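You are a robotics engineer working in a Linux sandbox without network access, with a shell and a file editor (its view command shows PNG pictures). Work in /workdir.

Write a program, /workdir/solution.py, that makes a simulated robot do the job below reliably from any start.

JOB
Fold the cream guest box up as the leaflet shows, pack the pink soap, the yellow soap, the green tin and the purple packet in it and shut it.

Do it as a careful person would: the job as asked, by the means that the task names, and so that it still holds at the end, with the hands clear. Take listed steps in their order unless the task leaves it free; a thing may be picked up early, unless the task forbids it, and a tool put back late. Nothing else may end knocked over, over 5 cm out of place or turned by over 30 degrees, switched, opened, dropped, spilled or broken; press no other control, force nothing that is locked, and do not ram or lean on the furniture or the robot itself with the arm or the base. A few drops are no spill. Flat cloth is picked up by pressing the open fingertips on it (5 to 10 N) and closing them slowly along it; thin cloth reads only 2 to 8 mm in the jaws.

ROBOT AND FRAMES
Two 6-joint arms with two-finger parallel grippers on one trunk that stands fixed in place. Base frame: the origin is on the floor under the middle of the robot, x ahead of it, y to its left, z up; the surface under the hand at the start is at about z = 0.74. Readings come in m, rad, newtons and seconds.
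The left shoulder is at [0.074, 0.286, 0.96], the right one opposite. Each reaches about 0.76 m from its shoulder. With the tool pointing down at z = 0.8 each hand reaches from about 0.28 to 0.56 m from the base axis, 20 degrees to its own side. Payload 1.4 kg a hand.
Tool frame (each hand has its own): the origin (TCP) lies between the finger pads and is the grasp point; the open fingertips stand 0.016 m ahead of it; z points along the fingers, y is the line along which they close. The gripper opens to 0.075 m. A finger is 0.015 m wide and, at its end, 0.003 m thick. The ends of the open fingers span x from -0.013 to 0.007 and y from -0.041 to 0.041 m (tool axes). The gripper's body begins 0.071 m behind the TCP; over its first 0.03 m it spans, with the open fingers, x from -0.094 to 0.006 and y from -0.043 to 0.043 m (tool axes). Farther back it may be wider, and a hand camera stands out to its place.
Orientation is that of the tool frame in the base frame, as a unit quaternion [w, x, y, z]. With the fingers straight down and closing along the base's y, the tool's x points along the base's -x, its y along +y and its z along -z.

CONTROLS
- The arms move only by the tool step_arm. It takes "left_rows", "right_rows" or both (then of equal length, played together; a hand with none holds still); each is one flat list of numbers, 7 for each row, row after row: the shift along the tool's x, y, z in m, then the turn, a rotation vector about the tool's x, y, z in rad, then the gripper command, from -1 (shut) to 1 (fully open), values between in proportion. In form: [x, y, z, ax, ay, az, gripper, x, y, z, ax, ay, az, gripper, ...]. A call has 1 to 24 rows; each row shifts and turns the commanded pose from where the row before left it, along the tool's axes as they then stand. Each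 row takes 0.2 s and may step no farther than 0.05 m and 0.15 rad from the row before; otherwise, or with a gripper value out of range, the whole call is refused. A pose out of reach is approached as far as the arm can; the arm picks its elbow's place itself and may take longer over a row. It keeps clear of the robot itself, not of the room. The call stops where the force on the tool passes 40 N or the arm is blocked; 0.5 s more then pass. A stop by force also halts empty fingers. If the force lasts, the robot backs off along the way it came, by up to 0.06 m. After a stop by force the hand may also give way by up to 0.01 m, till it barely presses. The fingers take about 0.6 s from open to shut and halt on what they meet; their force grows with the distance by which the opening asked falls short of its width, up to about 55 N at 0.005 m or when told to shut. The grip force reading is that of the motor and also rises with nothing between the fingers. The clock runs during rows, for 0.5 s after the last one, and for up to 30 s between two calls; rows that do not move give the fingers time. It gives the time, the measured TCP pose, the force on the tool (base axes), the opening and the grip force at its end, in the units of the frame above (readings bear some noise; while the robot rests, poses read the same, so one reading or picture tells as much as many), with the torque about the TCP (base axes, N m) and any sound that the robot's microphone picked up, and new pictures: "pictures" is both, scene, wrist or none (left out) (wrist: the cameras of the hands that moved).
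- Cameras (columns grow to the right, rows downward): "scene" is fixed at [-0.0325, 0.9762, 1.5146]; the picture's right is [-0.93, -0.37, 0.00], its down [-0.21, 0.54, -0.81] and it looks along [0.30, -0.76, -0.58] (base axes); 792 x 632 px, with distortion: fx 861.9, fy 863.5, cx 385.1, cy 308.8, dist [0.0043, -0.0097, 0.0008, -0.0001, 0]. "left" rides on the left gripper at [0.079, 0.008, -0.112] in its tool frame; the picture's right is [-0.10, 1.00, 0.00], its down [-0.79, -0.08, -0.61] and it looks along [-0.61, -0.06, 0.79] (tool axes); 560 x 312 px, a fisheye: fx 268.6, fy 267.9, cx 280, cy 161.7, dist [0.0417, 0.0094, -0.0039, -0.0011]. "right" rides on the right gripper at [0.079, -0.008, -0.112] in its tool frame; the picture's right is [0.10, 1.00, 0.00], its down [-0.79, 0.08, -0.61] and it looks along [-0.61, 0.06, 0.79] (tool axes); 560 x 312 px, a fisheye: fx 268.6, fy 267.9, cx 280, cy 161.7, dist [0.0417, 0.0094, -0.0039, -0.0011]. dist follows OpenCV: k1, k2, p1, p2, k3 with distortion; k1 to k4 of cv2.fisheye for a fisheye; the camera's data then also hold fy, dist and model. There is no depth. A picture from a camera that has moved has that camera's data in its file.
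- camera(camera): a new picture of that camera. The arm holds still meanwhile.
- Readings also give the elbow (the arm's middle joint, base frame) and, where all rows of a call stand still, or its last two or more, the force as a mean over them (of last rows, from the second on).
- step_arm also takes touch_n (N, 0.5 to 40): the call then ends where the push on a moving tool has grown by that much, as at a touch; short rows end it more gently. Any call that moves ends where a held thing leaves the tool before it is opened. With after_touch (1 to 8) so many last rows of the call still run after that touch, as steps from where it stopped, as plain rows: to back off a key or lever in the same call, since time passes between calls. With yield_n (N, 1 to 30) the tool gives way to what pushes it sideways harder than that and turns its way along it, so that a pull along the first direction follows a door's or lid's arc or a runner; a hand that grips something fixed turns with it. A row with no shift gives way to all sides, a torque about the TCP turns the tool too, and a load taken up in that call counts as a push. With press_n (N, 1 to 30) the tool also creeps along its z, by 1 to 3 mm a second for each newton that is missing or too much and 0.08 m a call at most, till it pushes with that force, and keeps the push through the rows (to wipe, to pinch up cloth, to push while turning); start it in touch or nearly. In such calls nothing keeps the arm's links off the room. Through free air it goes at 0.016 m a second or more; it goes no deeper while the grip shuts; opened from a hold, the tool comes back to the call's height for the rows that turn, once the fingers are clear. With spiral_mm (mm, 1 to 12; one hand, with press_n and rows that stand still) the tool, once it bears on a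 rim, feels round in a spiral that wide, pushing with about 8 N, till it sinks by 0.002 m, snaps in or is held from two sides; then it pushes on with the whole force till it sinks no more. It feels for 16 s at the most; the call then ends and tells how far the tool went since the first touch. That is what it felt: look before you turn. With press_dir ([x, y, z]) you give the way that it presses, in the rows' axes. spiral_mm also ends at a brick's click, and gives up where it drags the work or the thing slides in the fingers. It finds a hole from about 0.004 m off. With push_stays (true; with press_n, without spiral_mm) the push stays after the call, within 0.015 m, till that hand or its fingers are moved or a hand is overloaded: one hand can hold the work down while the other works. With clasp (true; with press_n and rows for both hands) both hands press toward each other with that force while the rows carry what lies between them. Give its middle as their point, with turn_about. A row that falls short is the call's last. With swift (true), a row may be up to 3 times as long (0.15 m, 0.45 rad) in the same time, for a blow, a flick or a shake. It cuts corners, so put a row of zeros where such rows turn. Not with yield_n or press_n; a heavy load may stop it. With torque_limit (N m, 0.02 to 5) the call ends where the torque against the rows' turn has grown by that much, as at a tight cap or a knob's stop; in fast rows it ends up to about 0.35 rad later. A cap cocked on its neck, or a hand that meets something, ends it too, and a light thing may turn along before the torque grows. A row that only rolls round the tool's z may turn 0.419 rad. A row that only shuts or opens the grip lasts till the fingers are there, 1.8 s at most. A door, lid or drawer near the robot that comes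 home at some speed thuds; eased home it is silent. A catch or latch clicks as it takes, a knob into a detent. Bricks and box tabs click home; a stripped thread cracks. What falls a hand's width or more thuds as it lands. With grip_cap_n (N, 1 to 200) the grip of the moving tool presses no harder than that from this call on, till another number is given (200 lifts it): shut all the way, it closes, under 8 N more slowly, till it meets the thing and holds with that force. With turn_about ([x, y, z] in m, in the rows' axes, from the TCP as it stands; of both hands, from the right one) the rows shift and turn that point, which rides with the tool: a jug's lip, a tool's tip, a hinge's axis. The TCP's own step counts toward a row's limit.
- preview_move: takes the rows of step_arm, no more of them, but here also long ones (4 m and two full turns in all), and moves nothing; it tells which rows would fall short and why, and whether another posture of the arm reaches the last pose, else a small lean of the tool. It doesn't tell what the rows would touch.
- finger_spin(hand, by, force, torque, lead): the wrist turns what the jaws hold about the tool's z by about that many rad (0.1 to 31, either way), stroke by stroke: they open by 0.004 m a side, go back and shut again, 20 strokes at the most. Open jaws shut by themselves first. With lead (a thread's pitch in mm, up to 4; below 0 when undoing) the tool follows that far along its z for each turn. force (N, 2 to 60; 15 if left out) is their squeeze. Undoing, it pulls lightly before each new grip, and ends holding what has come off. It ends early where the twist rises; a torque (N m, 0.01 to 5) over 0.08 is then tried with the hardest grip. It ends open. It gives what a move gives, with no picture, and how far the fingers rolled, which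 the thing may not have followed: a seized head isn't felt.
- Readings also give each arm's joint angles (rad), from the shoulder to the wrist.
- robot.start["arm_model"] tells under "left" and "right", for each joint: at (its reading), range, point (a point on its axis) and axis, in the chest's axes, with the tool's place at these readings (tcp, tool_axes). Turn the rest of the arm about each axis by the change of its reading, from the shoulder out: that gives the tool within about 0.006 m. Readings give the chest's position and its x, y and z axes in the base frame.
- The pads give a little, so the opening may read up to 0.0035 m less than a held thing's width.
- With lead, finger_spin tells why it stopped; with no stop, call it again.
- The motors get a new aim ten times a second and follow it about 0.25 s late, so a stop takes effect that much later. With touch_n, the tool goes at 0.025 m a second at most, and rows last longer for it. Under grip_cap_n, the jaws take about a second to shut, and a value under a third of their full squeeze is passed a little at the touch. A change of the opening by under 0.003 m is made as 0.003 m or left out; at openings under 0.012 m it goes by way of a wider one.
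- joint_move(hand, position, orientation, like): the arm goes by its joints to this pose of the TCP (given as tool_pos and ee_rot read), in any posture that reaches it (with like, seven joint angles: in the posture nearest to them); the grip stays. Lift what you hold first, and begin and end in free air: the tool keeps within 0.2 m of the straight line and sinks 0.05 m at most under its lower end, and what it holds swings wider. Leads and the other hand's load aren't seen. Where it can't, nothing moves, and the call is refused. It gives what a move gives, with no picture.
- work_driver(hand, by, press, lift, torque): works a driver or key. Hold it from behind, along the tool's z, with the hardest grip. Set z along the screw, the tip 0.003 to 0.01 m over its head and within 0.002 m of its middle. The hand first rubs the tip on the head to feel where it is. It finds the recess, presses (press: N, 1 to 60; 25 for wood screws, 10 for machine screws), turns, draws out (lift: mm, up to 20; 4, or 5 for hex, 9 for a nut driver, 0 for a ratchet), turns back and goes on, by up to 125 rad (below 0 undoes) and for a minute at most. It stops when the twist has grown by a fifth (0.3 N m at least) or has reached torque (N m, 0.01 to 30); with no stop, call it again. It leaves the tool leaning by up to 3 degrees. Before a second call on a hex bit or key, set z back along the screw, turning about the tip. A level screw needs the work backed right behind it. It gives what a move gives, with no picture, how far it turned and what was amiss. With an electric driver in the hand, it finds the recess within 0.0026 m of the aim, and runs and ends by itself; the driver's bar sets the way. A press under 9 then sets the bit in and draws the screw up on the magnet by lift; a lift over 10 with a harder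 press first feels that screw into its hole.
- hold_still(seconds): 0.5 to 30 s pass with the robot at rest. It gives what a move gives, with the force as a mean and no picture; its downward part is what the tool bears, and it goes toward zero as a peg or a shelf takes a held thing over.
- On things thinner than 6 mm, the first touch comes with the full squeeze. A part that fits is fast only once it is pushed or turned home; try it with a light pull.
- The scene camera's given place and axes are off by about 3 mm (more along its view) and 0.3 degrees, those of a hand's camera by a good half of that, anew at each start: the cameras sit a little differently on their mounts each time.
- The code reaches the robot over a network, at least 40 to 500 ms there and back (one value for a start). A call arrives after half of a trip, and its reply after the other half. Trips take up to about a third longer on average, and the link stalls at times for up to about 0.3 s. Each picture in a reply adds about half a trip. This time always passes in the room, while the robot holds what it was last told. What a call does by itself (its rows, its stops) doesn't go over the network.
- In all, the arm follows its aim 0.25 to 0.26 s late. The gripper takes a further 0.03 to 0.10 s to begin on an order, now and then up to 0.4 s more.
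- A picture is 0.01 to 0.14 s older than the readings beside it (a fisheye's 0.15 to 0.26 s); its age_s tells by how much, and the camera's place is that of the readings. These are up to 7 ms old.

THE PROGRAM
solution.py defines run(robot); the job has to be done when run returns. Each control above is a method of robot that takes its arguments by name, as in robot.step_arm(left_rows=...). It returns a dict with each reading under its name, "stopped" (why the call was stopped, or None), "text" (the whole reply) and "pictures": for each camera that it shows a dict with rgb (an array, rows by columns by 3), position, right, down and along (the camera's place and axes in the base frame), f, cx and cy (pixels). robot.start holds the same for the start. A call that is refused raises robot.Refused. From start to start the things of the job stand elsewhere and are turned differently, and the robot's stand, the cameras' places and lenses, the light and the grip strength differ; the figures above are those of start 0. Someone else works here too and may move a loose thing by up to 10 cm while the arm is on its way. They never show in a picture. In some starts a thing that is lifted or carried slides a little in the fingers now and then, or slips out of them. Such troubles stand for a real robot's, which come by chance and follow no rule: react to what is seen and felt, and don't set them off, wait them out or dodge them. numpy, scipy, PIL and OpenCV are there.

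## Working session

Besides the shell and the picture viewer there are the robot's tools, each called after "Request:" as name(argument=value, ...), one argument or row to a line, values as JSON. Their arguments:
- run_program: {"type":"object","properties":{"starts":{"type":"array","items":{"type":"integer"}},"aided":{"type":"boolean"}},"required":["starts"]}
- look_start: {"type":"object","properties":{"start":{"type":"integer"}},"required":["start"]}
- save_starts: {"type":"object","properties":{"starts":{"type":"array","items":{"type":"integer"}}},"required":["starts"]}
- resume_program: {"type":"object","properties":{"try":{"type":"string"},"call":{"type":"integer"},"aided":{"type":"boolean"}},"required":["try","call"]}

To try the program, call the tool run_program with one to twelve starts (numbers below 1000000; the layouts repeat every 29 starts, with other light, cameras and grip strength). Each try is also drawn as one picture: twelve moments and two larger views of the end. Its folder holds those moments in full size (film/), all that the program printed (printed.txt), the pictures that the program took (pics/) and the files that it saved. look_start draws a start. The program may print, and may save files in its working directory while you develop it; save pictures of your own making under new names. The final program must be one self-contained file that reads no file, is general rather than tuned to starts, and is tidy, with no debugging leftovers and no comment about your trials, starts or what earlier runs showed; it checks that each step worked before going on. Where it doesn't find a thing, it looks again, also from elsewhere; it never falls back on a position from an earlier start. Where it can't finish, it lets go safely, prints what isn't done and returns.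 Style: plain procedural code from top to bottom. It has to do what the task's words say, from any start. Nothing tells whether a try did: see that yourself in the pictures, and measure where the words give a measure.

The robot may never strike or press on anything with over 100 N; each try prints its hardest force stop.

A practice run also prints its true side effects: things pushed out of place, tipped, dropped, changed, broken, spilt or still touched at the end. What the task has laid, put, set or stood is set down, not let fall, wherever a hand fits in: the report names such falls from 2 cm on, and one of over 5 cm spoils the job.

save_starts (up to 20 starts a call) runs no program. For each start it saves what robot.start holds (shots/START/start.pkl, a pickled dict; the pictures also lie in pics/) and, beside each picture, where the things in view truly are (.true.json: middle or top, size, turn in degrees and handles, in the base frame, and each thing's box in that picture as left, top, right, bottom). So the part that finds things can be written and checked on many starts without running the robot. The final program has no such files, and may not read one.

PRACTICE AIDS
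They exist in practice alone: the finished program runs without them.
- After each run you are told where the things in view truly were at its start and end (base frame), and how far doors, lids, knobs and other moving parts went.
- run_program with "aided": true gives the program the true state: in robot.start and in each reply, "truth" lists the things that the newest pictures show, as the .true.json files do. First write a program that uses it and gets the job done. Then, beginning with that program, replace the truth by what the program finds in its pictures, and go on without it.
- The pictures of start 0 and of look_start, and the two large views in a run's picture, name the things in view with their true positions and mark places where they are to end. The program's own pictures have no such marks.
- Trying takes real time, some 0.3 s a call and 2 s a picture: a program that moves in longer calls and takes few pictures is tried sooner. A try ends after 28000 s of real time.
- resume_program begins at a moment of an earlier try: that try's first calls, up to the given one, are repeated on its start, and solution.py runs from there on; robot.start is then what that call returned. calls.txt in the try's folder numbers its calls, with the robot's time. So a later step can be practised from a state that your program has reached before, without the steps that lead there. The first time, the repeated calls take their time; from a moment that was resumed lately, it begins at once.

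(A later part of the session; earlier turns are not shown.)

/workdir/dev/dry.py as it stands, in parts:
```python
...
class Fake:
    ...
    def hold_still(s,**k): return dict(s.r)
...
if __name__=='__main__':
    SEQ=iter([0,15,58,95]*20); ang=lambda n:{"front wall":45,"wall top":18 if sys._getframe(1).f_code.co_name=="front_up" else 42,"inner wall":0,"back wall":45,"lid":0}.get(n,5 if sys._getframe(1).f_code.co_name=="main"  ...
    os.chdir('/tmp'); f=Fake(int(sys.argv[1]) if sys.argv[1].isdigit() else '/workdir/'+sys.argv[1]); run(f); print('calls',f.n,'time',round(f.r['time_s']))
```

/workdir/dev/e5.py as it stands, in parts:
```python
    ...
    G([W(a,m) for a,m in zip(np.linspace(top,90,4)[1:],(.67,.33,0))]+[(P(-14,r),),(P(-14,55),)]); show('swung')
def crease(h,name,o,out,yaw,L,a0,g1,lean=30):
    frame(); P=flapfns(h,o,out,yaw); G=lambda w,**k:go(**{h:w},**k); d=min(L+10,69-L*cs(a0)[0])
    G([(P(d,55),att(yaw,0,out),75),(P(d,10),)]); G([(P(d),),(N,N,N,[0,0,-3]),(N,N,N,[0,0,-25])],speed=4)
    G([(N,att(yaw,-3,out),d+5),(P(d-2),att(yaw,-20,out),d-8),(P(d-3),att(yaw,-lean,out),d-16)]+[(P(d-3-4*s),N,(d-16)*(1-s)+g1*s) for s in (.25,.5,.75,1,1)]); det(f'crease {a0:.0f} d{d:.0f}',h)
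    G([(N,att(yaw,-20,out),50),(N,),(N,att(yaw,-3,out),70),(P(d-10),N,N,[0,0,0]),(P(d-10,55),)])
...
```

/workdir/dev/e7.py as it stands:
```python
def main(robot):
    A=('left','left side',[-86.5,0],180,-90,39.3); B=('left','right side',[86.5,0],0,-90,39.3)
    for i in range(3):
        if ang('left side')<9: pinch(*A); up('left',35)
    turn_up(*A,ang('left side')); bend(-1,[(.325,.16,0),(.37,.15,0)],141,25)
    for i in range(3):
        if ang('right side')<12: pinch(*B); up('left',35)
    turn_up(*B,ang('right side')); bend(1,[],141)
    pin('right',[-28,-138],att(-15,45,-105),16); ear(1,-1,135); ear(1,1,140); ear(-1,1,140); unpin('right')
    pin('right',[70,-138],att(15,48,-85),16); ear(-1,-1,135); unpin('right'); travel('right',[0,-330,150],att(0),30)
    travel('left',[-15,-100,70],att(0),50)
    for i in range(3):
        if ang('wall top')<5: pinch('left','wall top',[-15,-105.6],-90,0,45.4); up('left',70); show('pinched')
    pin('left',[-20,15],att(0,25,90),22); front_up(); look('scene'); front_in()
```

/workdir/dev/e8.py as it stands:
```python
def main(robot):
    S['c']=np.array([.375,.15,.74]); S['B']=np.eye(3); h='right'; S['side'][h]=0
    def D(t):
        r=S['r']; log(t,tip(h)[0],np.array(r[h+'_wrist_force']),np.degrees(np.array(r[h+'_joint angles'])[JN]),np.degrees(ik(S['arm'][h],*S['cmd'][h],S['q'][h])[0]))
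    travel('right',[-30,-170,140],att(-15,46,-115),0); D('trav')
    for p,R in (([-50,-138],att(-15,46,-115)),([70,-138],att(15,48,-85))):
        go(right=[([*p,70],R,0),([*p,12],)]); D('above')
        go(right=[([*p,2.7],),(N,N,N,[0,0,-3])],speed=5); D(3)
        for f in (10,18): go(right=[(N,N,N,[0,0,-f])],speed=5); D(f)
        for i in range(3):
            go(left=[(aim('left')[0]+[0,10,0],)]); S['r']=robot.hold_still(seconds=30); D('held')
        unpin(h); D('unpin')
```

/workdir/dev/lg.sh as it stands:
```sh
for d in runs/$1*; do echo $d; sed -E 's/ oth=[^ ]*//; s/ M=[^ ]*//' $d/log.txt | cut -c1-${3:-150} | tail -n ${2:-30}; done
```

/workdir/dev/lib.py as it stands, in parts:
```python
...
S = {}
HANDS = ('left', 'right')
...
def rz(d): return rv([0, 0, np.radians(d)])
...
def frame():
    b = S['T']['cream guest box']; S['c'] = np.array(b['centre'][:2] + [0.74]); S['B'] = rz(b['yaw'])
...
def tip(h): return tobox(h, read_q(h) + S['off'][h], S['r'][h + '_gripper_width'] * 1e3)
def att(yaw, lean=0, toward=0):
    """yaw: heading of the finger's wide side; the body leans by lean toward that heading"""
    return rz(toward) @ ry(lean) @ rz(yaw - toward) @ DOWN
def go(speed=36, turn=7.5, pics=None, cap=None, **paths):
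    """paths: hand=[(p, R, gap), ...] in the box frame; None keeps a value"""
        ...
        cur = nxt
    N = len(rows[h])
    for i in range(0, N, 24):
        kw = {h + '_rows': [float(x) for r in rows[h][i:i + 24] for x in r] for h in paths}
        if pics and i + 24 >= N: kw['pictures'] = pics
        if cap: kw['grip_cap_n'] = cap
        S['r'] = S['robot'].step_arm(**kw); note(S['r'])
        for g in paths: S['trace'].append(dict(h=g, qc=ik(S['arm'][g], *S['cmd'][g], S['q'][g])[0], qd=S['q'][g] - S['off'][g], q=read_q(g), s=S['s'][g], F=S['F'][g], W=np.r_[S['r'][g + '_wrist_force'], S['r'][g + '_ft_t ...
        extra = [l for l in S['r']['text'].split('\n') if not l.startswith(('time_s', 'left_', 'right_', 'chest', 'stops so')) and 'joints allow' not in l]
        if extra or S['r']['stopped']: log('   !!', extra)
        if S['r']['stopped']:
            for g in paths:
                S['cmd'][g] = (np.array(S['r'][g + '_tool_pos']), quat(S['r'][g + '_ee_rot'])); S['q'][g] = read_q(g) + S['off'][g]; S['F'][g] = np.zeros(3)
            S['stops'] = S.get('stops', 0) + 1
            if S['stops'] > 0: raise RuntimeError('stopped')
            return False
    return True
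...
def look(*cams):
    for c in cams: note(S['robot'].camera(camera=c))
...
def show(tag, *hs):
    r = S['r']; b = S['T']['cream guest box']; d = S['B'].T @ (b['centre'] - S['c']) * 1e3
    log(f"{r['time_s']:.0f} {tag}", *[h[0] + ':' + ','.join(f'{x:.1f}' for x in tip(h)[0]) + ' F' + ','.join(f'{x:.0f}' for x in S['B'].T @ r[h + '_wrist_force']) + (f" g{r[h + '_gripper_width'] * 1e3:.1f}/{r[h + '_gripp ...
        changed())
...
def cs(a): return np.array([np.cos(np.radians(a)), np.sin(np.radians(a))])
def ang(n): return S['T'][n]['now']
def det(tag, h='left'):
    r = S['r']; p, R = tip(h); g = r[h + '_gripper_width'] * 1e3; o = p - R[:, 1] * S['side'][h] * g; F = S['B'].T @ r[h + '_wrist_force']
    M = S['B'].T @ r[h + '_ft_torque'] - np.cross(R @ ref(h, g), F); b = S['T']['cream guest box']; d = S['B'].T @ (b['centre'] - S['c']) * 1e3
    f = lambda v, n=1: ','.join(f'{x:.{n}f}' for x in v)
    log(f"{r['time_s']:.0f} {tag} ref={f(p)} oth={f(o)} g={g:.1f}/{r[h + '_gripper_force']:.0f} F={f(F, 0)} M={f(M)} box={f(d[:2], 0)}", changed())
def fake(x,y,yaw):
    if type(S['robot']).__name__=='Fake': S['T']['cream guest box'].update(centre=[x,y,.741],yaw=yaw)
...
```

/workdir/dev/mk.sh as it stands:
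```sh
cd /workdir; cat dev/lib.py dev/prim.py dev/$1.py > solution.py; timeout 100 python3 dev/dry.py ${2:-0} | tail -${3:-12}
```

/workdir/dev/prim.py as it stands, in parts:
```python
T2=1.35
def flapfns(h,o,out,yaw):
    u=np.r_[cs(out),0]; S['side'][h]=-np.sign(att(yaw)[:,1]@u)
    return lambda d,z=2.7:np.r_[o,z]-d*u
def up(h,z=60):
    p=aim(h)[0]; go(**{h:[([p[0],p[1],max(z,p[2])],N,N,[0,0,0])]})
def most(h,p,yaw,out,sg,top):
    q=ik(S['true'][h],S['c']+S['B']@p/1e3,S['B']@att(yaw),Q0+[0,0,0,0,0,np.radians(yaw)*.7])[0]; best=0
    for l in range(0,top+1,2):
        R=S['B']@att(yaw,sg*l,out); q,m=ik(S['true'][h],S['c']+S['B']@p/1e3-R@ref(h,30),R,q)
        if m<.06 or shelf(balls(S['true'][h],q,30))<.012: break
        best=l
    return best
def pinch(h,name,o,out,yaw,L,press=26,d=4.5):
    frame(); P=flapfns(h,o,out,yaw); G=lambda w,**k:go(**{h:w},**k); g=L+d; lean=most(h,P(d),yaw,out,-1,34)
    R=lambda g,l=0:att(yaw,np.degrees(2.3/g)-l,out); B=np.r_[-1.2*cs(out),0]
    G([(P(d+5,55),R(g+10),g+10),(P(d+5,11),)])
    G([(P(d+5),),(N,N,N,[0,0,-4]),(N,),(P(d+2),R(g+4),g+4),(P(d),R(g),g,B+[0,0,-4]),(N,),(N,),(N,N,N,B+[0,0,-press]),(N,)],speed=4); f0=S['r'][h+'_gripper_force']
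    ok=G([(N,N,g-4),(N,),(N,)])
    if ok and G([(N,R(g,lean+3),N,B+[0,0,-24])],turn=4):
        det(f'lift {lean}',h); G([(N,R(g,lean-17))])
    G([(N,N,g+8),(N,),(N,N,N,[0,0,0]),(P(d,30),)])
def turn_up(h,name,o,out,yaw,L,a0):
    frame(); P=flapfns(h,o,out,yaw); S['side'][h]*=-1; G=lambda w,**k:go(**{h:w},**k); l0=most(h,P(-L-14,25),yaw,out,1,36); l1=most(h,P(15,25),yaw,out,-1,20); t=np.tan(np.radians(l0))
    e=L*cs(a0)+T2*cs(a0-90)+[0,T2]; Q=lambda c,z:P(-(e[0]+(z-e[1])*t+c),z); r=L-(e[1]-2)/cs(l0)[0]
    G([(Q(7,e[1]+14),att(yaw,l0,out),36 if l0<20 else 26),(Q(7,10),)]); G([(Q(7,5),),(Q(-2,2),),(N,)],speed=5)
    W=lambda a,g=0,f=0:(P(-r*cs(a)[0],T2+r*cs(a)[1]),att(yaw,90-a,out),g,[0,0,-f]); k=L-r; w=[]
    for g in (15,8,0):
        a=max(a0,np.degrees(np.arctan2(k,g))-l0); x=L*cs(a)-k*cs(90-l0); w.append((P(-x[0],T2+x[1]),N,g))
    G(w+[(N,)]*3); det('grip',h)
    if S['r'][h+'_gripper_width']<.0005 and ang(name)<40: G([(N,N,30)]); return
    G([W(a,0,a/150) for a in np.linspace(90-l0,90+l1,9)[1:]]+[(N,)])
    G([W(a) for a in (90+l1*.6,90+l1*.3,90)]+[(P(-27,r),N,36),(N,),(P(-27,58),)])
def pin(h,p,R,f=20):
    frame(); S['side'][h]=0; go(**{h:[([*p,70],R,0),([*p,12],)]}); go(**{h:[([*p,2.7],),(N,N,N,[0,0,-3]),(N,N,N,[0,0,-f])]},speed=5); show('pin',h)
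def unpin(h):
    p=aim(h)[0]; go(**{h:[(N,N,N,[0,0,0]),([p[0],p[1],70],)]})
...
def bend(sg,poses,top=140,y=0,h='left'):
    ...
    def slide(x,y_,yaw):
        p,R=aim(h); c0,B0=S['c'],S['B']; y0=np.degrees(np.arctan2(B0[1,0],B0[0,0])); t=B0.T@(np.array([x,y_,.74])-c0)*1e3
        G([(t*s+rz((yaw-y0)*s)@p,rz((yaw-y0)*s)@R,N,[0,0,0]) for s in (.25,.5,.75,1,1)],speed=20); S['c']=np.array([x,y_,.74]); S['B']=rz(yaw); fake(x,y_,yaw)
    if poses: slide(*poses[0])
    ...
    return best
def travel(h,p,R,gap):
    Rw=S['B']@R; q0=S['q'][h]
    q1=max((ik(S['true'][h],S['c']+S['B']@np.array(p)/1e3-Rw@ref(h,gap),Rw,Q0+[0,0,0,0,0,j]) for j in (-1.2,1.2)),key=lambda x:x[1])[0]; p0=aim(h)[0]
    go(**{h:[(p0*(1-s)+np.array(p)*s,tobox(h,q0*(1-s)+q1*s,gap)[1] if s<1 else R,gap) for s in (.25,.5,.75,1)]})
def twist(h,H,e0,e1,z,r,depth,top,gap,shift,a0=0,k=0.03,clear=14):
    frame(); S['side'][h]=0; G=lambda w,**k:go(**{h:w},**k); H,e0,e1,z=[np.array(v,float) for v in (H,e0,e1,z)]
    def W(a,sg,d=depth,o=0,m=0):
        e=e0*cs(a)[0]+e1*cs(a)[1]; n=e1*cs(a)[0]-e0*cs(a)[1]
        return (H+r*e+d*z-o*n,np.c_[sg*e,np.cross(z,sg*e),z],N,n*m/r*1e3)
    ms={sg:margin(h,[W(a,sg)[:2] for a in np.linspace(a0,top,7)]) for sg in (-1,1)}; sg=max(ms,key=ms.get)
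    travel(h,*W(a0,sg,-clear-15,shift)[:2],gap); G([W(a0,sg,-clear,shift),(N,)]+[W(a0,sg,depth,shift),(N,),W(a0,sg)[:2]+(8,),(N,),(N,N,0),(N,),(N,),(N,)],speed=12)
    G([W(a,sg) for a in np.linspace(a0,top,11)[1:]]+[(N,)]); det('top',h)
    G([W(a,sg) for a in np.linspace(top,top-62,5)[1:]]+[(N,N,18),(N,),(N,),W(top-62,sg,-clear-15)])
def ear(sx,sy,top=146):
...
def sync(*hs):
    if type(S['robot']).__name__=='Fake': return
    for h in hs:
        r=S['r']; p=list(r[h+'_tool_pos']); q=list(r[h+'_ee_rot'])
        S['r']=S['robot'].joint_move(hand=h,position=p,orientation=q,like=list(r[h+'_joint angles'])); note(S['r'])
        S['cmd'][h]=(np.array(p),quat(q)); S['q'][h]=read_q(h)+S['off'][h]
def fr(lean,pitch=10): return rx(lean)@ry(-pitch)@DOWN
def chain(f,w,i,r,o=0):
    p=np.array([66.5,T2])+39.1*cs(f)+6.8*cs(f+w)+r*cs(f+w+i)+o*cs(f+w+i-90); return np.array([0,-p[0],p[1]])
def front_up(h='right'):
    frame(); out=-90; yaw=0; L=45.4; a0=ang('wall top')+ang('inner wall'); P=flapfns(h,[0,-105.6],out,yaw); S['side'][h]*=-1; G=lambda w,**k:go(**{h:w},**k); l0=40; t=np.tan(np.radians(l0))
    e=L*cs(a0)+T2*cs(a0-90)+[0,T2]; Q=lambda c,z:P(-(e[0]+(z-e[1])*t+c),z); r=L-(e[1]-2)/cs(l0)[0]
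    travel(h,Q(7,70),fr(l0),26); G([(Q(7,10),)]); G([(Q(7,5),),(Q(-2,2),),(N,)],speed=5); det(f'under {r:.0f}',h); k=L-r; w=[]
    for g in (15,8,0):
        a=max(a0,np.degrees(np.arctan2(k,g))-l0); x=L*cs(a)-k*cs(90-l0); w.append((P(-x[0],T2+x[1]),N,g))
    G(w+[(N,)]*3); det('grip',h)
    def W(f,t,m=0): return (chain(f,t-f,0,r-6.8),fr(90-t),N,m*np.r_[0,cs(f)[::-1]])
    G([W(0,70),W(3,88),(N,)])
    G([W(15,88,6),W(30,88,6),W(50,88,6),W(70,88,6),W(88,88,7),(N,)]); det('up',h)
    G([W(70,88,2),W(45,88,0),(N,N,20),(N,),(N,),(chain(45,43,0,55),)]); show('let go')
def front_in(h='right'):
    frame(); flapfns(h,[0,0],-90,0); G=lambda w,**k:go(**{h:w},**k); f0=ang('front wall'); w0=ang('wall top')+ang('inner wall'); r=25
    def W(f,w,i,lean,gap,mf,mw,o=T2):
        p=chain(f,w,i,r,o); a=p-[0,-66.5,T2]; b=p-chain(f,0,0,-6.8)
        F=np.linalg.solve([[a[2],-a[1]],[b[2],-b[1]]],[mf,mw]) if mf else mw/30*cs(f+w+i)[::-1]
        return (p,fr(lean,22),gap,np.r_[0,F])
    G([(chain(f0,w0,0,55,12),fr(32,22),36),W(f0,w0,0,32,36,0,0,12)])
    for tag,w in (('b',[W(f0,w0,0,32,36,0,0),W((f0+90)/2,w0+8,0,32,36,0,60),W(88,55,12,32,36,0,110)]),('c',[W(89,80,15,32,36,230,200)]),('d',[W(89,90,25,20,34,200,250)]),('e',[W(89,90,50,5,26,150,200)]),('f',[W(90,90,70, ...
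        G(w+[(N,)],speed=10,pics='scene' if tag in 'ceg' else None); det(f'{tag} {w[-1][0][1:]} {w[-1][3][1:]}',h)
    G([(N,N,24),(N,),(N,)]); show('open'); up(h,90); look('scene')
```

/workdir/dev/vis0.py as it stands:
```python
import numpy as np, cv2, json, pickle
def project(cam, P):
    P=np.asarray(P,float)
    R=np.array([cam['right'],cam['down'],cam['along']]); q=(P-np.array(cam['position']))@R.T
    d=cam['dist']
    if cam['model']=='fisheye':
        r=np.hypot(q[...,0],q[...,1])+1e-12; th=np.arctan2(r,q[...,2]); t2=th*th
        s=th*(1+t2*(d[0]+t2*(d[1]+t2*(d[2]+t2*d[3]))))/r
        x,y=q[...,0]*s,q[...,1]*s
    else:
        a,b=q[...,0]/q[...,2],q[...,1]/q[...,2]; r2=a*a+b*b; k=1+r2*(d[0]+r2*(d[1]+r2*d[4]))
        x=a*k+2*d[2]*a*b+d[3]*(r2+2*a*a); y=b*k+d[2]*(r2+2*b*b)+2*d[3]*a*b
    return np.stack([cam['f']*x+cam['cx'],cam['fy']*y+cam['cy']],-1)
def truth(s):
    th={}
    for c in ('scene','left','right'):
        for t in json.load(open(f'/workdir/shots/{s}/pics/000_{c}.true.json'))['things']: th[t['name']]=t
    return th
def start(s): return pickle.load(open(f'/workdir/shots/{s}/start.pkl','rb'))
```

```bash
cd /workdir && python3 - <<'E'
s=open('dev/lib.py').read()
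s=s.replace(" and 'joints allow' not in l","").replace("        if S['r']['stopped']:\n","        if 'out of reach' in S['r']['text']: S['lost'] = S.get('lost', set()) | set(paths)\n        if S['r']['stopped']:\n")
open('dev/lib.py','w').write(s)
s=open('dev/prim.py').read()
s=s.replace("(t*s+rz((yaw-y0)*s)@p,rz((yaw-y0)*s)@R,N,[0,0,0]) for s in (.25,.5,.75,1,1)","(t*s+rz((yaw-y0)*s)@p+[0,0,7*(s<1)],rz((yaw-y0)*s)@R,N,[0,0,0]) for s in (0,.25,.5,.75,.999,.999,1,1)")
s=s.replace("def travel(h,p,R,gap):\n","def travel(h,p,R,gap):\n    if h in S.get('lost',()): S['lost'].remove(h); sync(h)\n")
s=s.replace("G([(P(d+5,55),R(g+10),g+10),(P(d+5,11),)])","travel(h,P(d+5,62),R(g+10),g+10); G([(P(d+5,11),)],speed=25)")
s=s.replace("G([(Q(7,e[1]+14),att(yaw,l0,out),36 if l0<20 else 26),(Q(7,10),)])","travel(h,Q(7,e[1]+18),att(yaw,l0,out),36 if l0<20 else 26); G([(Q(7,10),)])")
s=s.replace("if m<.06 or","if m<.1 or")
open('dev/prim.py','w').write(s)
E
sed -i "s/(.325,.16,0)/(.315,.18,0)/; s/141,25/142,35/; s/up('left',35)/up('left',30)/" dev/e7.py; sh dev/mk.sh e7 6
```

```text
q [array([  8.,  44., 116.,  24.,  73.,   7.]), array([48., 49., 63., 59., 94., 47.])] apart 93
q [array([  8.,  44., 116.,  24.,  73.,   7.]), array([ 53.,  45.,  70.,  50., 105.,  51.])] apart 62
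calls 114 time 274
```

Request:
run_program(
  starts=[6],
  aided=true,
)

```text
start 6: the program ran to its end; ended at 61 s after 23 calls; force stops 0; side effects: none; picture: runs/043_start6/film.png
truly, at the start (base frame, m): cream guest box middle [0.41, 0.105, 0.741], turned 7.0 degrees; pink soap middle [0.299, -0.165, 0.756], turned -81.0 degrees; cream guest box inside top [0.409, 0.107, 0.743], turned 7.0 degrees; yellow soap middle [0.313, -0.248, 0.756], turned -81.0 degrees; green tin middle [0.374, -0.153, 0.755], turned -81.0 degrees; purple packet middle [0.388, -0.236, 0.756], turned -81.0 degrees; cream guest box left side middle [0.304, 0.093, 0.741], turned to 0.0 degrees (shut 90.0, open 0.0); cream guest box left front ear middle [0.315, 0.006, 0.741], turned to -0.0 degrees (shut 90.0, open 0.0); cream guest box left back ear middle [0.294, 0.178, 0.741], turned to 0.0 degrees (shut 90.0, open 0.0); cream guest box front wall middle [0.42, 0.02, 0.741], turned to -0.0 degrees (shut 90.0, open 0.0); cream guest box wall top middle [0.422, -0.003, 0.741], turned to -0.0 degrees (shut 90.0, open 0.0); cream guest box inner wall middle [0.425, -0.025, 0.741], turned to 0.0 degrees (shut 90.0, open 0.0); cream guest box back wall middle [0.399, 0.191, 0.741], turned to -0.0 degrees (shut 90.0, open 0.0); cherry wood tray middle [0.343, -0.2, 0.746], turned -81.0 degrees; cream guest box left lid wing middle [0.294, 0.262, 0.741], turned to 0.0 degrees (shut 90.0, open 0.0); cream guest box lid middle [0.39, 0.271, 0.741], turned to 0.0 degrees (shut 90.0, open 0.0)
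truly, at the end (base frame, m): cream guest box middle [0.418, 0.106, 0.742], turned 6.0 degrees; pink soap middle [0.299, -0.165, 0.756], turned -81.0 degrees; cream guest box inside top [0.417, 0.108, 0.743], turned 6.0 degrees; yellow soap middle [0.313, -0.248, 0.756], turned -81.0 degrees; green tin middle [0.374, -0.153, 0.755], turned -81.0 degrees; purple packet middle [0.388, -0.236, 0.756], turned -81.0 degrees; cream guest box right side middle [0.523, 0.118, 0.742], turned to 0.0 degrees (shut 90.0, open 0.0); cream guest box right front ear middle [0.533, 0.031, 0.742], turned to 0.0 degrees (shut 90.0, open 0.0); cream guest box right back ear middle [0.513, 0.203, 0.742], turned to 0.0 degrees (shut 90.0, open 0.0); cream guest box front wall middle [0.427, 0.021, 0.742], turned to 0.0 degrees (shut 90.0, open 0.0); cream guest box back wall middle [0.408, 0.192, 0.742], turned to 0.0 degrees (shut 90.0, open 0.0); cream guest box wall top middle [0.43, -0.002, 0.742], turned to -0.0 degrees (shut 90.0, open 0.0); cream guest box inner wall middle [0.432, -0.025, 0.742], turned to -0.0 degrees (shut 90.0, open 0.0); cream guest box right lid wing middle [0.494, 0.286, 0.742], turned to -0.0 degrees (shut 90.0, open 0.0); guest box leaflet middle [0.718, 0.084, 0.873], turned -84.0 degrees; cream guest box lid middle [0.399, 0.272, 0.742], turned to -0.0 degrees (shut 90.0, open 0.0)
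truly, parts that move: cream guest box left side turns from 90 (shut) to 0 (open) degrees: 0 at the start, 0 to 9.2 on the way, 7.5 at the end; cream guest box left front ear turns from 90 (shut) to 0 (open) degrees: -0 at the start, -0 to -0 on the way, 0 at the end; cream guest box left back ear turns from 90 (shut) to 0 (open) degrees: 0 at the start, 0 to 0 on the way, 0 at the end; cream guest box front wall turns from 90 (shut) to 0 (open) degrees: -0 at the start, -0 to -0 on the way, 0 at the end; cream guest box wall top turns from 90 (shut) to 0 (open) degrees: -0 at the start, -0 to -0 on the way, -0 at the end; cream guest box inner wall turns from 90 (shut) to 0 (open) degrees: 0 at the start, 0 to 0 on the way, -0 at the end; cream guest box back wall turns from 90 (shut) to 0 (open) degrees: -0 at the start, -0 to -0 on the way, 0 at the end; cream guest box left lid wing turns from 90 (shut) to 0 (open) degrees: 0 at the start, 0 to 0 on the way, 0 at the end
```

```bash
cd /workdir && sh dev/lg.sh 043 45 170
```

```text
runs/043_start6
   !! ["left joints allow a turn about the tool's z of: [1.396, -2.793]"]
   !! ["left joints allow a turn about the tool's z of: [1.396, -2.793]"]
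   !! ["left joints allow a turn about the tool's z of: [1.396, -2.793]"]
   !! ["left joints allow a turn about the tool's z of: [1.396, -2.793]"]
   !! ["left joints allow a turn about the tool's z of: [0.873, -3.142]"]
12 lift 34 ref=-82.9,0.2,5.2 g=37.8/0 F=-2,3,27 box=-1,0 LS=9
   !! ["left joints allow a turn about the tool's z of: [1.222, -2.967]"]
   !! ["left joints allow a turn about the tool's z of: [1.222, -2.967]"]
   !! ["left joints allow a turn about the tool's z of: [1.222, -2.967]"]
   !! ["left joints allow a turn about the tool's z of: [0.524, -0.349]"]
   !! ["left joints allow a turn about the tool's z of: [0.524, -0.524]"]
   !! ["left joints allow a turn about the tool's z of: [0.873, -0.698]"]
   !! ["left joints allow a turn about the tool's z of: [1.571, -0.698]"]
22 grip ref=-106.7,-1.3,30.9 g=0.0/38 F=-0,0,-0 box=9,-0 LS=8
   !! ["left joints allow a turn about the tool's z of: [1.571, -1.222]"]
   !! ["left joints allow a turn about the tool's z of: [1.222, -2.967]"]
   !! ["left joints allow a turn about the tool's z of: [1.222, -2.967]"]
29 hold ref=-86.4,33.3,25.9 g=0.0/40 F=0,0,1 box=0,0 
   !! ["left joints allow a turn about the tool's z of: [0.175, -3.316]"]
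   !! ["left joints allow a turn about the tool's z of: [0.524, -3.491]"]
36 bent ref=-63.0,33.7,7.7 g=0.0/39 F=-2,0,1 box=103,-74 
   !! ["left joints allow a turn about the tool's z of: [0.175, -3.316]"]
   !! ["left joints allow a turn about the tool's z of: [1.047, -3.316]"]
   !! ["left joints allow a turn about the tool's z of: [1.047, -3.316]"]
57 set box [ 48 -44   2] 6.0 0 
LIMIT left [77.  0. 62.] -9 [ 24.  88.  -4. 102.  86. -59.]
   !! ["left joints allow a turn about the tool's z of: [0.873, -0.175]"]
LIMIT left [77.  0. 11.] -9 [ 24.  84.  16.  85.  86. -59.]
   !! ["left joints allow a turn about the tool's z of: [0.873, 0.0]"]
LIMIT left [77.   0.   2.7] -9 [ 24.  88.  10.  88.  86. -59.]
ERR limit
```

```bash
cd /workdir && python3 - <<'E'
s=open('dev/lib.py').read()
s=s.replace("'stops so'))]","'stops so')) and 'joints allow' not in l]")
open('dev/lib.py','w').write(s)
s=open('dev/prim.py').read()
i=s.index('def crease') if 'def crease' in s else None
s+='''
def stand(*A):
    for i in range(7):
        a=ang(A[1])
        if a>35: return
        if a<13: pinch(*A); up(A[0],30)
        else: turn_up(*A,a)
    raise RuntimeError('stand')
'''
open('dev/prim.py','w').write(s)
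s=open('dev/e7.py').read()
i=s.index('    for i'); j=s.index("    pin('right',[-28")
s=s[:i]+'''    stand(*A); bend(-1,[(.315,.18,0),(.37,.15,0)],142,35); stand(*B); bend(1,[],141)
'''+s[j:]
open('dev/e7.py','w').write(s)
s=open('dev/dry.py').read()
s=s.replace('!="fold"','!="stand"').replace('[0,15,58,95]','[0,18,50]')
open('dev/dry.py','w').write(s)
E
sh dev/mk.sh e7 6
```

```text
q [array([  8.,  44., 116.,  24.,  73.,   7.]), array([48., 49., 63., 59., 94., 47.])] apart 93
q [array([  8.,  44., 116.,  24.,  73.,   7.]), array([ 53.,  45.,  70.,  50., 105.,  51.])] apart 62
calls 82 time 211
```

Request:
run_program(
  starts=[6],
  aided=true,
)

```text
start 6: the program ran to its end; ended at 245 s after 94 calls; force stops 0; side effects: guest box is still touched; picture: runs/044_start6/film.png
truly, at the start (base frame, m): cream guest box middle [0.41, 0.105, 0.741], turned 7.0 degrees; pink soap middle [0.299, -0.165, 0.756], turned -81.0 degrees; cream guest box inside top [0.409, 0.107, 0.743], turned 7.0 degrees; yellow soap middle [0.313, -0.248, 0.756], turned -81.0 degrees; green tin middle [0.374, -0.153, 0.755], turned -81.0 degrees; purple packet middle [0.388, -0.236, 0.756], turned -81.0 degrees; cream guest box left side middle [0.304, 0.093, 0.741], turned to 0.0 degrees (shut 90.0, open 0.0); cream guest box left front ear middle [0.315, 0.006, 0.741], turned to -0.0 degrees (shut 90.0, open 0.0); cream guest box left back ear middle [0.294, 0.178, 0.741], turned to 0.0 degrees (shut 90.0, open 0.0); cream guest box front wall middle [0.42, 0.02, 0.741], turned to -0.0 degrees (shut 90.0, open 0.0); cream guest box wall top middle [0.422, -0.003, 0.741], turned to -0.0 degrees (shut 90.0, open 0.0); cream guest box inner wall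 middle [0.425, -0.025, 0.741], turned to 0.0 degrees (shut 90.0, open 0.0); cream guest box back wall middle [0.399, 0.191, 0.741], turned to -0.0 degrees (shut 90.0, open 0.0); cherry wood tray middle [0.343, -0.2, 0.746], turned -81.0 degrees; cream guest box left lid wing middle [0.294, 0.262, 0.741], turned to 0.0 degrees (shut 90.0, open 0.0); cream guest box lid middle [0.39, 0.271, 0.741], turned to 0.0 degrees (shut 90.0, open 0.0)
truly, at the end (base frame, m): cream guest box middle [0.365, 0.138, 0.741], turned -5.0 degrees; pink soap middle [0.299, -0.165, 0.756], turned -81.0 degrees; cream guest box inside top [0.365, 0.14, 0.743], turned -5.0 degrees; yellow soap middle [0.313, -0.248, 0.756], turned -81.0 degrees; green tin middle [0.374, -0.153, 0.755], turned -81.0 degrees; purple packet middle [0.388, -0.236, 0.756], turned -81.0 degrees; cream guest box inner wall middle [0.357, 0.05, 0.798], turned to 4.3 degrees (shut 90.0, open 0.0); cream guest box left back ear middle [0.303, 0.214, 0.763], turned to 71.6 degrees (shut 90.0, open 0.0); cream guest box back wall middle [0.372, 0.224, 0.741], turned to 0.0 degrees (shut 90.0, open 0.0); cream guest box left side middle [0.276, 0.146, 0.761], turned to 82.9 degrees (shut 90.0, open 0.0); cream guest box wall top middle [0.357, 0.048, 0.776], turned to 38.1 degrees (shut 90.0, open 0.0); cream guest box front wall middle [0.358, 0.06, 0.757], turned to 52.2 degrees (shut 90.0, open 0.0); cream guest box left front ear middle [0.294, 0.077, 0.764], turned to 81.4 degrees (shut 90.0, open 0.0); cream guest box right front ear middle [0.424, 0.066, 0.764], turned to 81.5 degrees (shut 90.0, open 0.0); cream guest box right side middle [0.453, 0.131, 0.761], turned to 83.0 degrees (shut 90.0, open 0.0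); cream guest box lid middle [0.379, 0.305, 0.742], turned to 0.0 degrees (shut 90.0, open 0.0)
truly, parts that move: cream guest box left side turns from 90 (shut) to 0 (open) degrees: 0 at the start, 0 to 139.4 on the way, 82.9 at the end; cream guest box left front ear turns from 90 (shut) to 0 (open) degrees: -0 at the start, -6.7 to 135.1 on the way, 81.4 at the end; cream guest box left back ear turns from 90 (shut) to 0 (open) degrees: 0 at the start, -7 to 139.5 on the way, 71.6 at the end; cream guest box front wall turns from 90 (shut) to 0 (open) degrees: -0 at the start, -2.2 to 94.3 on the way, 52.2 at the end; cream guest box wall top turns from 90 (shut) to 0 (open) degrees: -0 at the start, -0.4 to 69.6 on the way, 38.1 at the end; cream guest box inner wall turns from 90 (shut) to 0 (open) degrees: 0 at the start, -8.8 to 16.2 on the way, 4.3 at the end; cream guest box back wall turns from 90 (shut) to 0 (open) degrees: -0 at the start, -0.3 to 0.5 on the way, 0 at the end; cream guest box left lid wing turns from 90 (shut) to 0 (open) degrees: 0 at the start, 0 to 0.1 on the way, 0.1 at the end
```

```bash
cd /workdir && sh dev/lg.sh 044 45 170
```

```text
runs/044_start6
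12 lift 34 ref=-81.9,0.9,5.5 g=41.0/6 F=-3,1,25 box=-1,0 LS=42
22 grip ref=-100.4,0.1,27.7 g=2.5/32 F=-1,-0,0 box=8,-1 LS=47
32 hold ref=-75.0,34.4,33.6 g=2.2/51 F=1,0,5 box=17,-2 LS=84
38 bent ref=-66.4,35.6,23.9 g=2.2/50 F=-1,-1,4 box=-4,-2 LS=138 lfe=-4 lbe=-4
60 set box [-6  0  2] 0.0 0 LS=83 lfe=-1 lbe=-1
71 lift 34 ref=78.4,3.9,3.0 g=41.0/3 F=2,0,26 box=-2,0 RS=42
80 grip ref=83.5,2.2,31.1 g=2.2/51 F=2,-1,2 box=-12,1 RS=78
90 hold ref=78.2,1.5,32.9 g=2.2/51 F=-1,-0,6 box=-13,-0 RS=85
93 bent ref=70.4,0.3,23.2 g=2.2/51 F=-2,0,5 box=7,-1 RS=138 rfe=-4 rbe=-4
112 set box [ 5 -1  2] -2.0 0 RS=83 rfe=-1 rbe=-1
117 pin r:-30.2,-138.6,2.8 F-1,0,18 
131 top ref=60.8,-38.7,18.5 g=2.2/50 F=2,1,-0 box=0,0 RS=90 rfe=135
148 top ref=64.2,34.6,18.5 g=2.2/51 F=-1,-1,1 box=0,0 rfe=69 rbe=139 FW=-2
164 top ref=-63.4,34.7,18.9 g=2.2/51 F=0,-1,-3 box=0,0 LS=89 RS=83 lbe=140 rbe=72
175 pin r:71.8,-137.9,3.4 F-0,1,16 LS=83 lbe=72
187 top ref=-59.9,-38.9,18.7 g=2.2/51 F=-1,-1,-0 box=0,0 LS=89 lfe=135
208 lift 34 ref=-16.9,-98.5,3.4 g=46.4/1 F=-1,-2,26 box=1,1 LS=81 lfe=69 FW=-0 WT=31 IW=14
212 pinched WT=12 IW=1
216 pin l:-22.6,16.5,3.9 F-1,-1,27 
222 under 35 ref=1.6,-144.4,2.7 g=27.0/0 F=-1,-2,2 box=0,0 
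224 grip ref=1.1,-129.8,28.8 g=2.5/20 F=0,0,0 box=0,0 FW=9 WT=27 IW=12
228 up ref=-1.2,-66.0,72.5 g=2.9/22 F=2,-5,0 box=0,0 LS=75 RS=75 lfe=93 rfe=93 FW=91 WT=9 IW=-9
230 let go lfe=71 rfe=72 FW=45 WT=28 IW=2
235 b [-40.3  56.3] [ 1.5 -3.3] ref=-1.7,-47.0,56.6 g=36.4/0 F=-2,-6,6 box=0,0 lfe=104 rfe=104 FW=94 WT=42 IW=11
236 c [-35.5  41.3] [ 0.9 -6.3] ref=-1.4,-42.1,48.4 g=36.4/0 F=-1,-7,13 box=0,0 LS=79 RS=79 lfe=114 rfe=114 WT=59 IW=15
238 d [-37.   31.6] [-1.1 -7.9] ref=-1.4,-41.9,46.7 g=33.5/1 F=-3,-6,17 box=0,0 WT=63
240 e [-43.   22.6] [-1.1 -7.4] ref=-0.3,-42.4,45.6 g=25.2/0 F=-1,-3,15 box=0,0 LS=82 RS=82 lfe=116 rfe=116 WT=65
241 f [-49.9  17.4] [-0. -0.] ref=-0.2,-43.7,44.8 g=17.6/0 F=-2,-4,10 box=0,0 WT=68
242 g [-58.3  15.5] [-0. -0.] ref=1.1,-44.9,44.8 g=5.4/1 F=-2,-2,9 box=0,0 WT=69 IW=13
244 open LS=83 RS=83
```

```bash
cd /workdir && grep -n " 11[0-9]\.\| 21[0-9]\." runs/044_start6/calls.txt && python3 - <<'E'
s=open('dev/prim.py').read()
s=s.replace("G([W(0,70),W(3,88),(N,)])\n    G([W(15,88,6),W(30,88,6),W(50,88,6),W(70,88,6),W(88,88,7),(N,)])","S['shut'][h]=True; V=lambda t:W(0,t)[:3]+([0,0,-15],); G([V(50),V(70),V(98),(N,),(N,)]); det('rolled',h)\n    G([W(0,98),W(15,96,6),W(30,94,6),W(50,92,5),W(70,90,4),W(84,88,4),(N,)])")
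s=s.replace("def W(f,t,m=0): return (chain(f,t-f,0,r-6.8),fr(90-t)","def W(f,t,m=0): return (chain(f,(t-f)*.25,(t-f)*.75,r-6.8),fr(90-t,10)")
s=s.replace("G([W(70,88,2),W(45,88,0),(N,N,20),(N,),(N,),(chain(45,43,0,55),)])","G([W(65,90,2),W(42,90,0)]); S['shut'][h]=False; G([(N,N,20),(N,),(N,),(chain(42,12,36,55),)])")
i=s.index('def front_in'); j=s.index('def stand')
s=s[:i]+'''def front_in(h='right'):
    frame(); flapfns(h,[0,0],-90,0); G=lambda w,**k:go(**{h:w},**k); f0=ang('front wall'); w0=ang('wall top'); i0=ang('inner wall'); r=28
    def W(f,w,i,lean,gap,mf,mi,o=T2):
        p=chain(f,w,i,r,o); a=p-[0,-66.5,T2]; b=p-chain(f,w,0,0)
        F=np.linalg.solve([[a[2],-a[1]],[b[2],-b[1]]],[mf,mi]) if mf else mi/r*cs(f+w+i)[::-1]
        return (p,fr(lean,22),gap,np.r_[0,F])
    G([(chain(f0,w0,i0,55,12),fr(32,22),40),W(f0,w0,i0,32,40,0,0,12)])
    for tag,w in (('b',[W(f0,w0,i0,32,40,0,0),W(65,w0+4,i0+10,32,40,0,40),W(80,w0+8,i0+22,32,40,0,90)]),('c',[W(85,25,72,30,40,170,165)]),('d',[W(87,28,100,15,34,150,160)]),('e',[W(88,35,120,4,22,100,150)]),('g',[W(90,53,127,0,6,0,0)])):
        G(w+[(N,)],speed=10,pics='scene' if tag in 'ceg' else None); det(f'{tag} {w[-1][0][1:]} {w[-1][3][1:]}',h)
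    G([(N,N,0),(N,),(N,)]); det('shut',h); G([(N,N,N,[0,0,-20]),(N,),(N,)]); det('down',h); G([(N,N,N,[0,0,0])])
    G([(N,N,24),(N,),(N,)]); show('open'); look('scene')
'''+s[j:]
s=s.replace("+[(N,)]); det('top',h)\n    G([W(a,sg)","+[(N,)]*12); det('top',h)\n    G([W(a,sg)")
open('dev/prim.py','w').write(s)
s=open('dev/e7.py').read()
s=s.replace(',135)',',147)').replace(',140)',',147)')
open('dev/e7.py','w').write(s)
open('dev/e8.py','w').write('KEY=0.41\n'+s.replace("    stand(*A);","    fake(.375,.15,0); look('scene'); sync(*HANDS) #"))
E
sed -i 's/"inner wall":0/"inner wall":0 if sys._getframe(1).f_code.co_name=="front_up" else 37/; s/else 42,/else 13,/' dev/dry.py; sh dev/mk.sh e8 6
```

```text
41:41 110.4 s step_arm
42:42 112.0 s step_arm
43:43 114.6 s step_arm
44:44 117.3 s step_arm
73:73 211.2 s step_arm
74:74 212.2 s step_arm
75:75 214.3 s step_arm
76:76 216.5 s step_arm
77:77 218.7 s step_arm
78:78 219.9 s step_arm
q [array([44., 17., 91., 72., 90., 44.]), array([25.,  5., 89., 86., 90., 25.])] apart 104
q [array([  8.,  45., 115.,  25.,  73.,   7.]), array([48., 51., 59., 62., 95., 47.])] apart 89
q [array([  8.,  45., 115.,  25.,  73.,   7.]), array([ 52.,  52.,  77.,  37., 105.,  50.])] apart 59
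calls 48 time 135
```

Request:
resume_program(
  try="044_start6",
  call=42,
  aided=true,
)

```text
start 6: the program ran to its end; ended at 262 s after 61 calls; force stops 0; side effects: guest box is still touched; guest box front is still touched; guest box inner is still touched; picture: runs/045_start6/film.png
truly, at the start (base frame, m): cream guest box middle [0.41, 0.105, 0.741], turned 7.0 degrees; pink soap middle [0.299, -0.165, 0.756], turned -81.0 degrees; cream guest box inside top [0.409, 0.107, 0.743], turned 7.0 degrees; yellow soap middle [0.313, -0.248, 0.756], turned -81.0 degrees; green tin middle [0.374, -0.153, 0.755], turned -81.0 degrees; purple packet middle [0.388, -0.236, 0.756], turned -81.0 degrees; cream guest box left side middle [0.304, 0.093, 0.741], turned to 0.0 degrees (shut 90.0, open 0.0); cream guest box left front ear middle [0.315, 0.006, 0.741], turned to -0.0 degrees (shut 90.0, open 0.0); cream guest box left back ear middle [0.294, 0.178, 0.741], turned to 0.0 degrees (shut 90.0, open 0.0); cream guest box front wall middle [0.42, 0.02, 0.741], turned to -0.0 degrees (shut 90.0, open 0.0); cream guest box wall top middle [0.422, -0.003, 0.741], turned to -0.0 degrees (shut 90.0, open 0.0); cream guest box inner wall middle [0.425, -0.025, 0.741], turned to 0.0 degrees (shut 90.0, open 0.0); cream guest box back wall middle [0.399, 0.191, 0.741], turned to -0.0 degrees (shut 90.0, open 0.0); cherry wood tray middle [0.343, -0.2, 0.746], turned -81.0 degrees; cream guest box left lid wing middle [0.294, 0.262, 0.741], turned to 0.0 degrees (shut 90.0, open 0.0); cream guest box lid middle [0.39, 0.271, 0.741], turned to 0.0 degrees (shut 90.0, open 0.0)
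truly, at the end (base frame, m): cream guest box middle [0.366, 0.134, 0.741], turned -6.0 degrees; pink soap middle [0.299, -0.165, 0.756], turned -81.0 degrees; cream guest box inside top [0.366, 0.136, 0.743], turned -6.0 degrees; yellow soap middle [0.313, -0.248, 0.756], turned -81.0 degrees; green tin middle [0.374, -0.153, 0.755], turned -81.0 degrees; purple packet middle [0.388, -0.236, 0.756], turned -81.0 degrees; cream guest box wall top middle [0.359, 0.068, 0.784], turned to 23.9 degrees (shut 90.0, open 0.0); cream guest box inner wall middle [0.36, 0.082, 0.773], turned to 114.5 degrees (shut 90.0, open 0.0); cream guest box front wall middle [0.359, 0.067, 0.761], turned to 87.3 degrees (shut 90.0, open 0.0); cream guest box left back ear middle [0.307, 0.207, 0.763], turned to 83.0 degrees (shut 90.0, open 0.0); cream guest box back wall middle [0.374, 0.22, 0.741], turned to 0.0 degrees (shut 90.0, open 0.0); cream guest box left front ear middle [0.296, 0.078, 0.763], turned to 89.1 degrees (shut 90.0, open 0.0); cream guest box right front ear middle [0.423, 0.065, 0.763], turned to 89.2 degrees (shut 90.0, open 0.0); cream guest box left side middle [0.278, 0.143, 0.761], turned to 85.5 degrees (shut 90.0, open 0.0); cream guest box right back ear middle [0.438, 0.196, 0.762], turned to 76.9 degrees (shut 90.0, open 0.0); cream guest box right side middle [0.453, 0.126, 0.761], turned to 85.5 degrees (shut 90.0, open 0.0)
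truly, parts that move: cream guest box left side turns from 90 (shut) to 0 (open) degrees: 0 at the start, 0 to 139.4 on the way, 85.5 at the end; cream guest box left front ear turns from 90 (shut) to 0 (open) degrees: -0 at the start, -6.7 to 146.1 on the way, 89.1 at the end; cream guest box left back ear turns from 90 (shut) to 0 (open) degrees: 0 at the start, -7 to 147.1 on the way, 83 at the end; cream guest box front wall turns from 90 (shut) to 0 (open) degrees: -0 at the start, -4.1 to 91.6 on the way, 87.3 at the end; cream guest box wall top turns from 90 (shut) to 0 (open) degrees: -0 at the start, -0.6 to 34 on the way, 23.9 at the end; cream guest box inner wall turns from 90 (shut) to 0 (open) degrees: 0 at the start, -0.7 to 125.3 on the way, 114.5 at the end; cream guest box back wall turns from 90 (shut) to 0 (open) degrees: -0 at the start, -0.2 to 1 on the way, 0 at the end; cream guest box left lid wing turns from 90 (shut) to 0 (open) degrees: 0 at the start, 0 to 0.1 on the way, 0.1 at the end
```

```bash
cd /workdir && sh dev/lg.sh 045 45 170
```

```text
runs/045_start6
119 pin r:-29.4,-139.3,3.1 F-0,-1,18 LS=83 RS=83
136 top ref=67.0,-39.6,19.0 g=2.5/51 F=1,-4,1 box=6,0 RS=90 rfe=138 FW=-4 IW=2
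155 top ref=59.7,39.2,18.5 g=2.5/51 F=-1,3,2 box=-4,1 RS=88 rfe=78 rbe=136 FW=0 IW=0
173 top ref=-66.7,30.8,19.2 g=2.2/51 F=1,-1,-1 box=-1,-0 LS=89 RS=83 lbe=147 rbe=77 FW=-3 IW=2
185 pin r:69.9,-136.9,3.5 F0,1,16 LS=83 lbe=83 FW=-1
199 top ref=-65.4,-34.3,18.1 g=2.2/51 F=1,-1,-2 box=-0,1 LS=90 lfe=146 FW=-3
220 lift 34 ref=-15.9,-98.2,3.6 g=46.8/5 F=-0,-3,24 box=1,1 LS=81 lfe=82 FW=-0 WT=30 IW=15
224 pinched WT=11 IW=1
228 pin l:-19.8,17.8,4.2 F-1,0,26 
233 under 36 ref=1.2,-146.2,2.7 g=27.0/0 F=-2,-3,2 box=0,0 
235 grip ref=0.3,-131.4,28.5 g=2.5/20 F=1,-1,0 box=0,0 FW=6 WT=28 IW=13
239 rolled ref=0.1,-110.4,30.5 g=2.2/51 F=-1,-1,13 box=0,0 FW=-0 WT=17 IW=81
242 up ref=-1.7,-81.0,72.3 g=2.2/52 F=-1,-3,-1 box=0,0 RS=79 lfe=85 rfe=85 FW=72 WT=7 IW=10
245 let go lfe=82 rfe=78 FW=34 WT=12 IW=36
249 b [-46.4  57.9] [ 1.2 -3. ] ref=-0.4,-49.6,54.8 g=40.0/0 F=1,-0,2 box=0,0 RS=78 lfe=89 rfe=89 FW=86 WT=21 IW=58
251 c [-39.6  47.1] [ 0.3 -5.9] ref=-0.4,-44.3,43.4 g=40.0/1 F=-2,-3,8 box=0,0 LS=80 lfe=97 rfe=96 FW=92 WT=28 IW=76
252 d [-42.   31.6] [-0.3 -6.5] ref=0.1,-40.5,39.5 g=34.6/0 F=-1,-3,9 box=0,0 IW=82
254 e [-50.2  21.8] [-1.5 -8.1] ref=0.8,-45.9,34.4 g=23.8/12 F=-1,-2,15 box=0,0 RS=80 lfe=90 rfe=90 FW=89 WT=22 IW=104
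256 g [-59.7  16.5] [-0. -0.] ref=0.3,-50.3,32.4 g=19.1/43 F=-1,-6,6 box=0,0 LS=82 RS=82 IW=113
257 shut ref=0.3,-51.5,32.2 g=17.3/34 F=-2,-5,8 box=0,0 WT=24 IW=116
259 down ref=-1.0,-54.9,31.6 g=12.2/41 F=0,-4,26 box=0,0 LS=85 RS=85 WT=30 IW=124
262 open FW=87 WT=24 IW=114
```

```bash
cd /workdir && grep " 24[0-9]\.\| 22[0-9]\." runs/045_start6/calls.txt && python3 - <<'E'
s=open('dev/prim.py').read()
i=s.index("    for tag,w in (('b'"); j=s.index('def stand')
s=s[:i].replace("i0=ang('inner wall'); r=28","i0=ang('inner wall'); r=32; X=np.array([-40,0,0])").replace("return (p,fr(lean,22),gap,np.r_[0,F])","return (p+X,fr(lean,22),gap,np.r_[0,F])").replace("G([(chain(f0,w0,i0,55,12),","G([(X+chain(f0,w0,i0,55,12),")+'''    G([W(f0,w0,i0,32,42,0,0),W(65,w0+4,i0+10,32,42,0,35),W(80,w0+8,i0+22,32,42,0,80),W(83,25,72,30,44,150,180),(N,)],speed=10); det('c',h); zc=46; f=7
    for i in range(14):
        z=tip(h)[0][2]
        if z<21: break
        zt=z-5; c=np.sqrt(max(0,r*r-(46-zt)**2)); zc-=7
        G([(X+[0,-63+c,zc],fr(np.clip((zt-22)*1.3,0,30),22),c+11,[0,-1-(46-zt)/12,-f])]); det('dn',h)
    G([(X+[0,-57,zc-2],fr(0,22),11,[0,0,-f]),(N,),(N,N,6),(N,),(N,)],speed=5); det('shut',h)
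    G([(tip(h)[0],N,6.5,[0,0,-2])]); unpin('left'); look('scene')
    S['side']['left']=0; travel('left',[55,-63,75],att(-45,20,70),0); go(left=[([55,-63,52],),(N,)]); go(left=[([55,-63,42],)],speed=4)
    for f in (5,12,20,28): go(left=[(N,N,N,[0,0,-f]),(N,)]); det('press','left')
    S['robot'].hold_still(seconds=12); unpin('left'); show('off')
    G([(N,N,16),(N,),(N,)]); show('open'); S['side'][h]=0; G([(N,N,30,[0,0,0]),(X+[0,-63,70],)]); show('clear'); look('scene')
'''+s[j:]
open('dev/prim.py','w').write(s)
E
cat > dev/e8.py <<'E'
KEY=0.41
def main(robot):
    fake(.366,.134,-6); look('scene'); sync(*HANDS)
    pin('left',[-20,15],att(0,25,90),22); front_up(); front_in()
E
sh dev/mk.sh e8 6
```

```text
79 220.7 s step_arm
80 222.9 s step_arm
81 223.9 s step_arm
82 226.0 s step_arm
83 228.2 s step_arm
89 241.7 s step_arm
90 243.1 s step_arm
91 244.6 s step_arm
92 244.7 s camera
93 246.6 s step_arm
94 249.4 s step_arm
call 20 arms,shelfL,shelfR,tableL,tableR [  5.8 126.2   4.3 116.5  70.4] [array([ 55., -63.,  75.]), array([-40., -57.,  16.])]
call 21 arms,shelfL,shelfR,tableL,tableR [ 23.8 207.4   4.3 101.9  70.4] [array([ 55., -63.,  52.]), array([-40., -57.,  16.])]
call 22 arms,shelfL,shelfR,tableL,tableR [ 21.9 205.4   4.3  91.9  70.4] [array([ 55., -63.,  42.]), array([-40., -57.,  16.])]
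call 23 arms,shelfL,shelfR,tableL,tableR [ 21.9 203.4   4.3  91.9  70.4] [array([ 55., -63.,  42.]), array([-40., -57.,  16.])]
call 24 arms,shelfL,shelfR,tableL,tableR [ 21.9 201.    4.3  91.9  70.4] [array([ 55., -63.,  42.]), array([-40., -57.,  16.])]
call 25 arms,shelfL,shelfR,tableL,tableR [ 21.9 198.5   4.3  91.9  70.4] [array([ 55., -63.,  42.]), array([-40., -57.,  16.])]
call 26 arms,shelfL,shelfR,tableL,tableR [ 21.9 195.    4.3  91.9  70.4] [array([ 55., -63.,  42.]), array([-40., -57.,  16.])]
call 27 arms,shelfL,shelfR,tableL,tableR [ 21.3 197.1   4.3  91.9  70.4] [array([ 55., -63.,  70.]), array([-40., -57.,  16.])]
call 28 arms,shelfL,shelfR,tableL,tableR [ 23.9 214.2   5.2 119.9  70.4] [array([ 55., -63.,  70.]), array([-40., -57.,  16.])]
call 29 arms,shelfL,shelfR,tableL,tableR [ 13.2 214.2   7.8 119.9  70.4] [array([ 55., -63.,  70.]), array([-40., -63.,  70.])]
q [array([ 26.,  52.,  64.,  67.,  67., -25.]), array([ 58.,  41.,  82.,  46., 108.,  62.])] apart 25
calls 29 time 54
```

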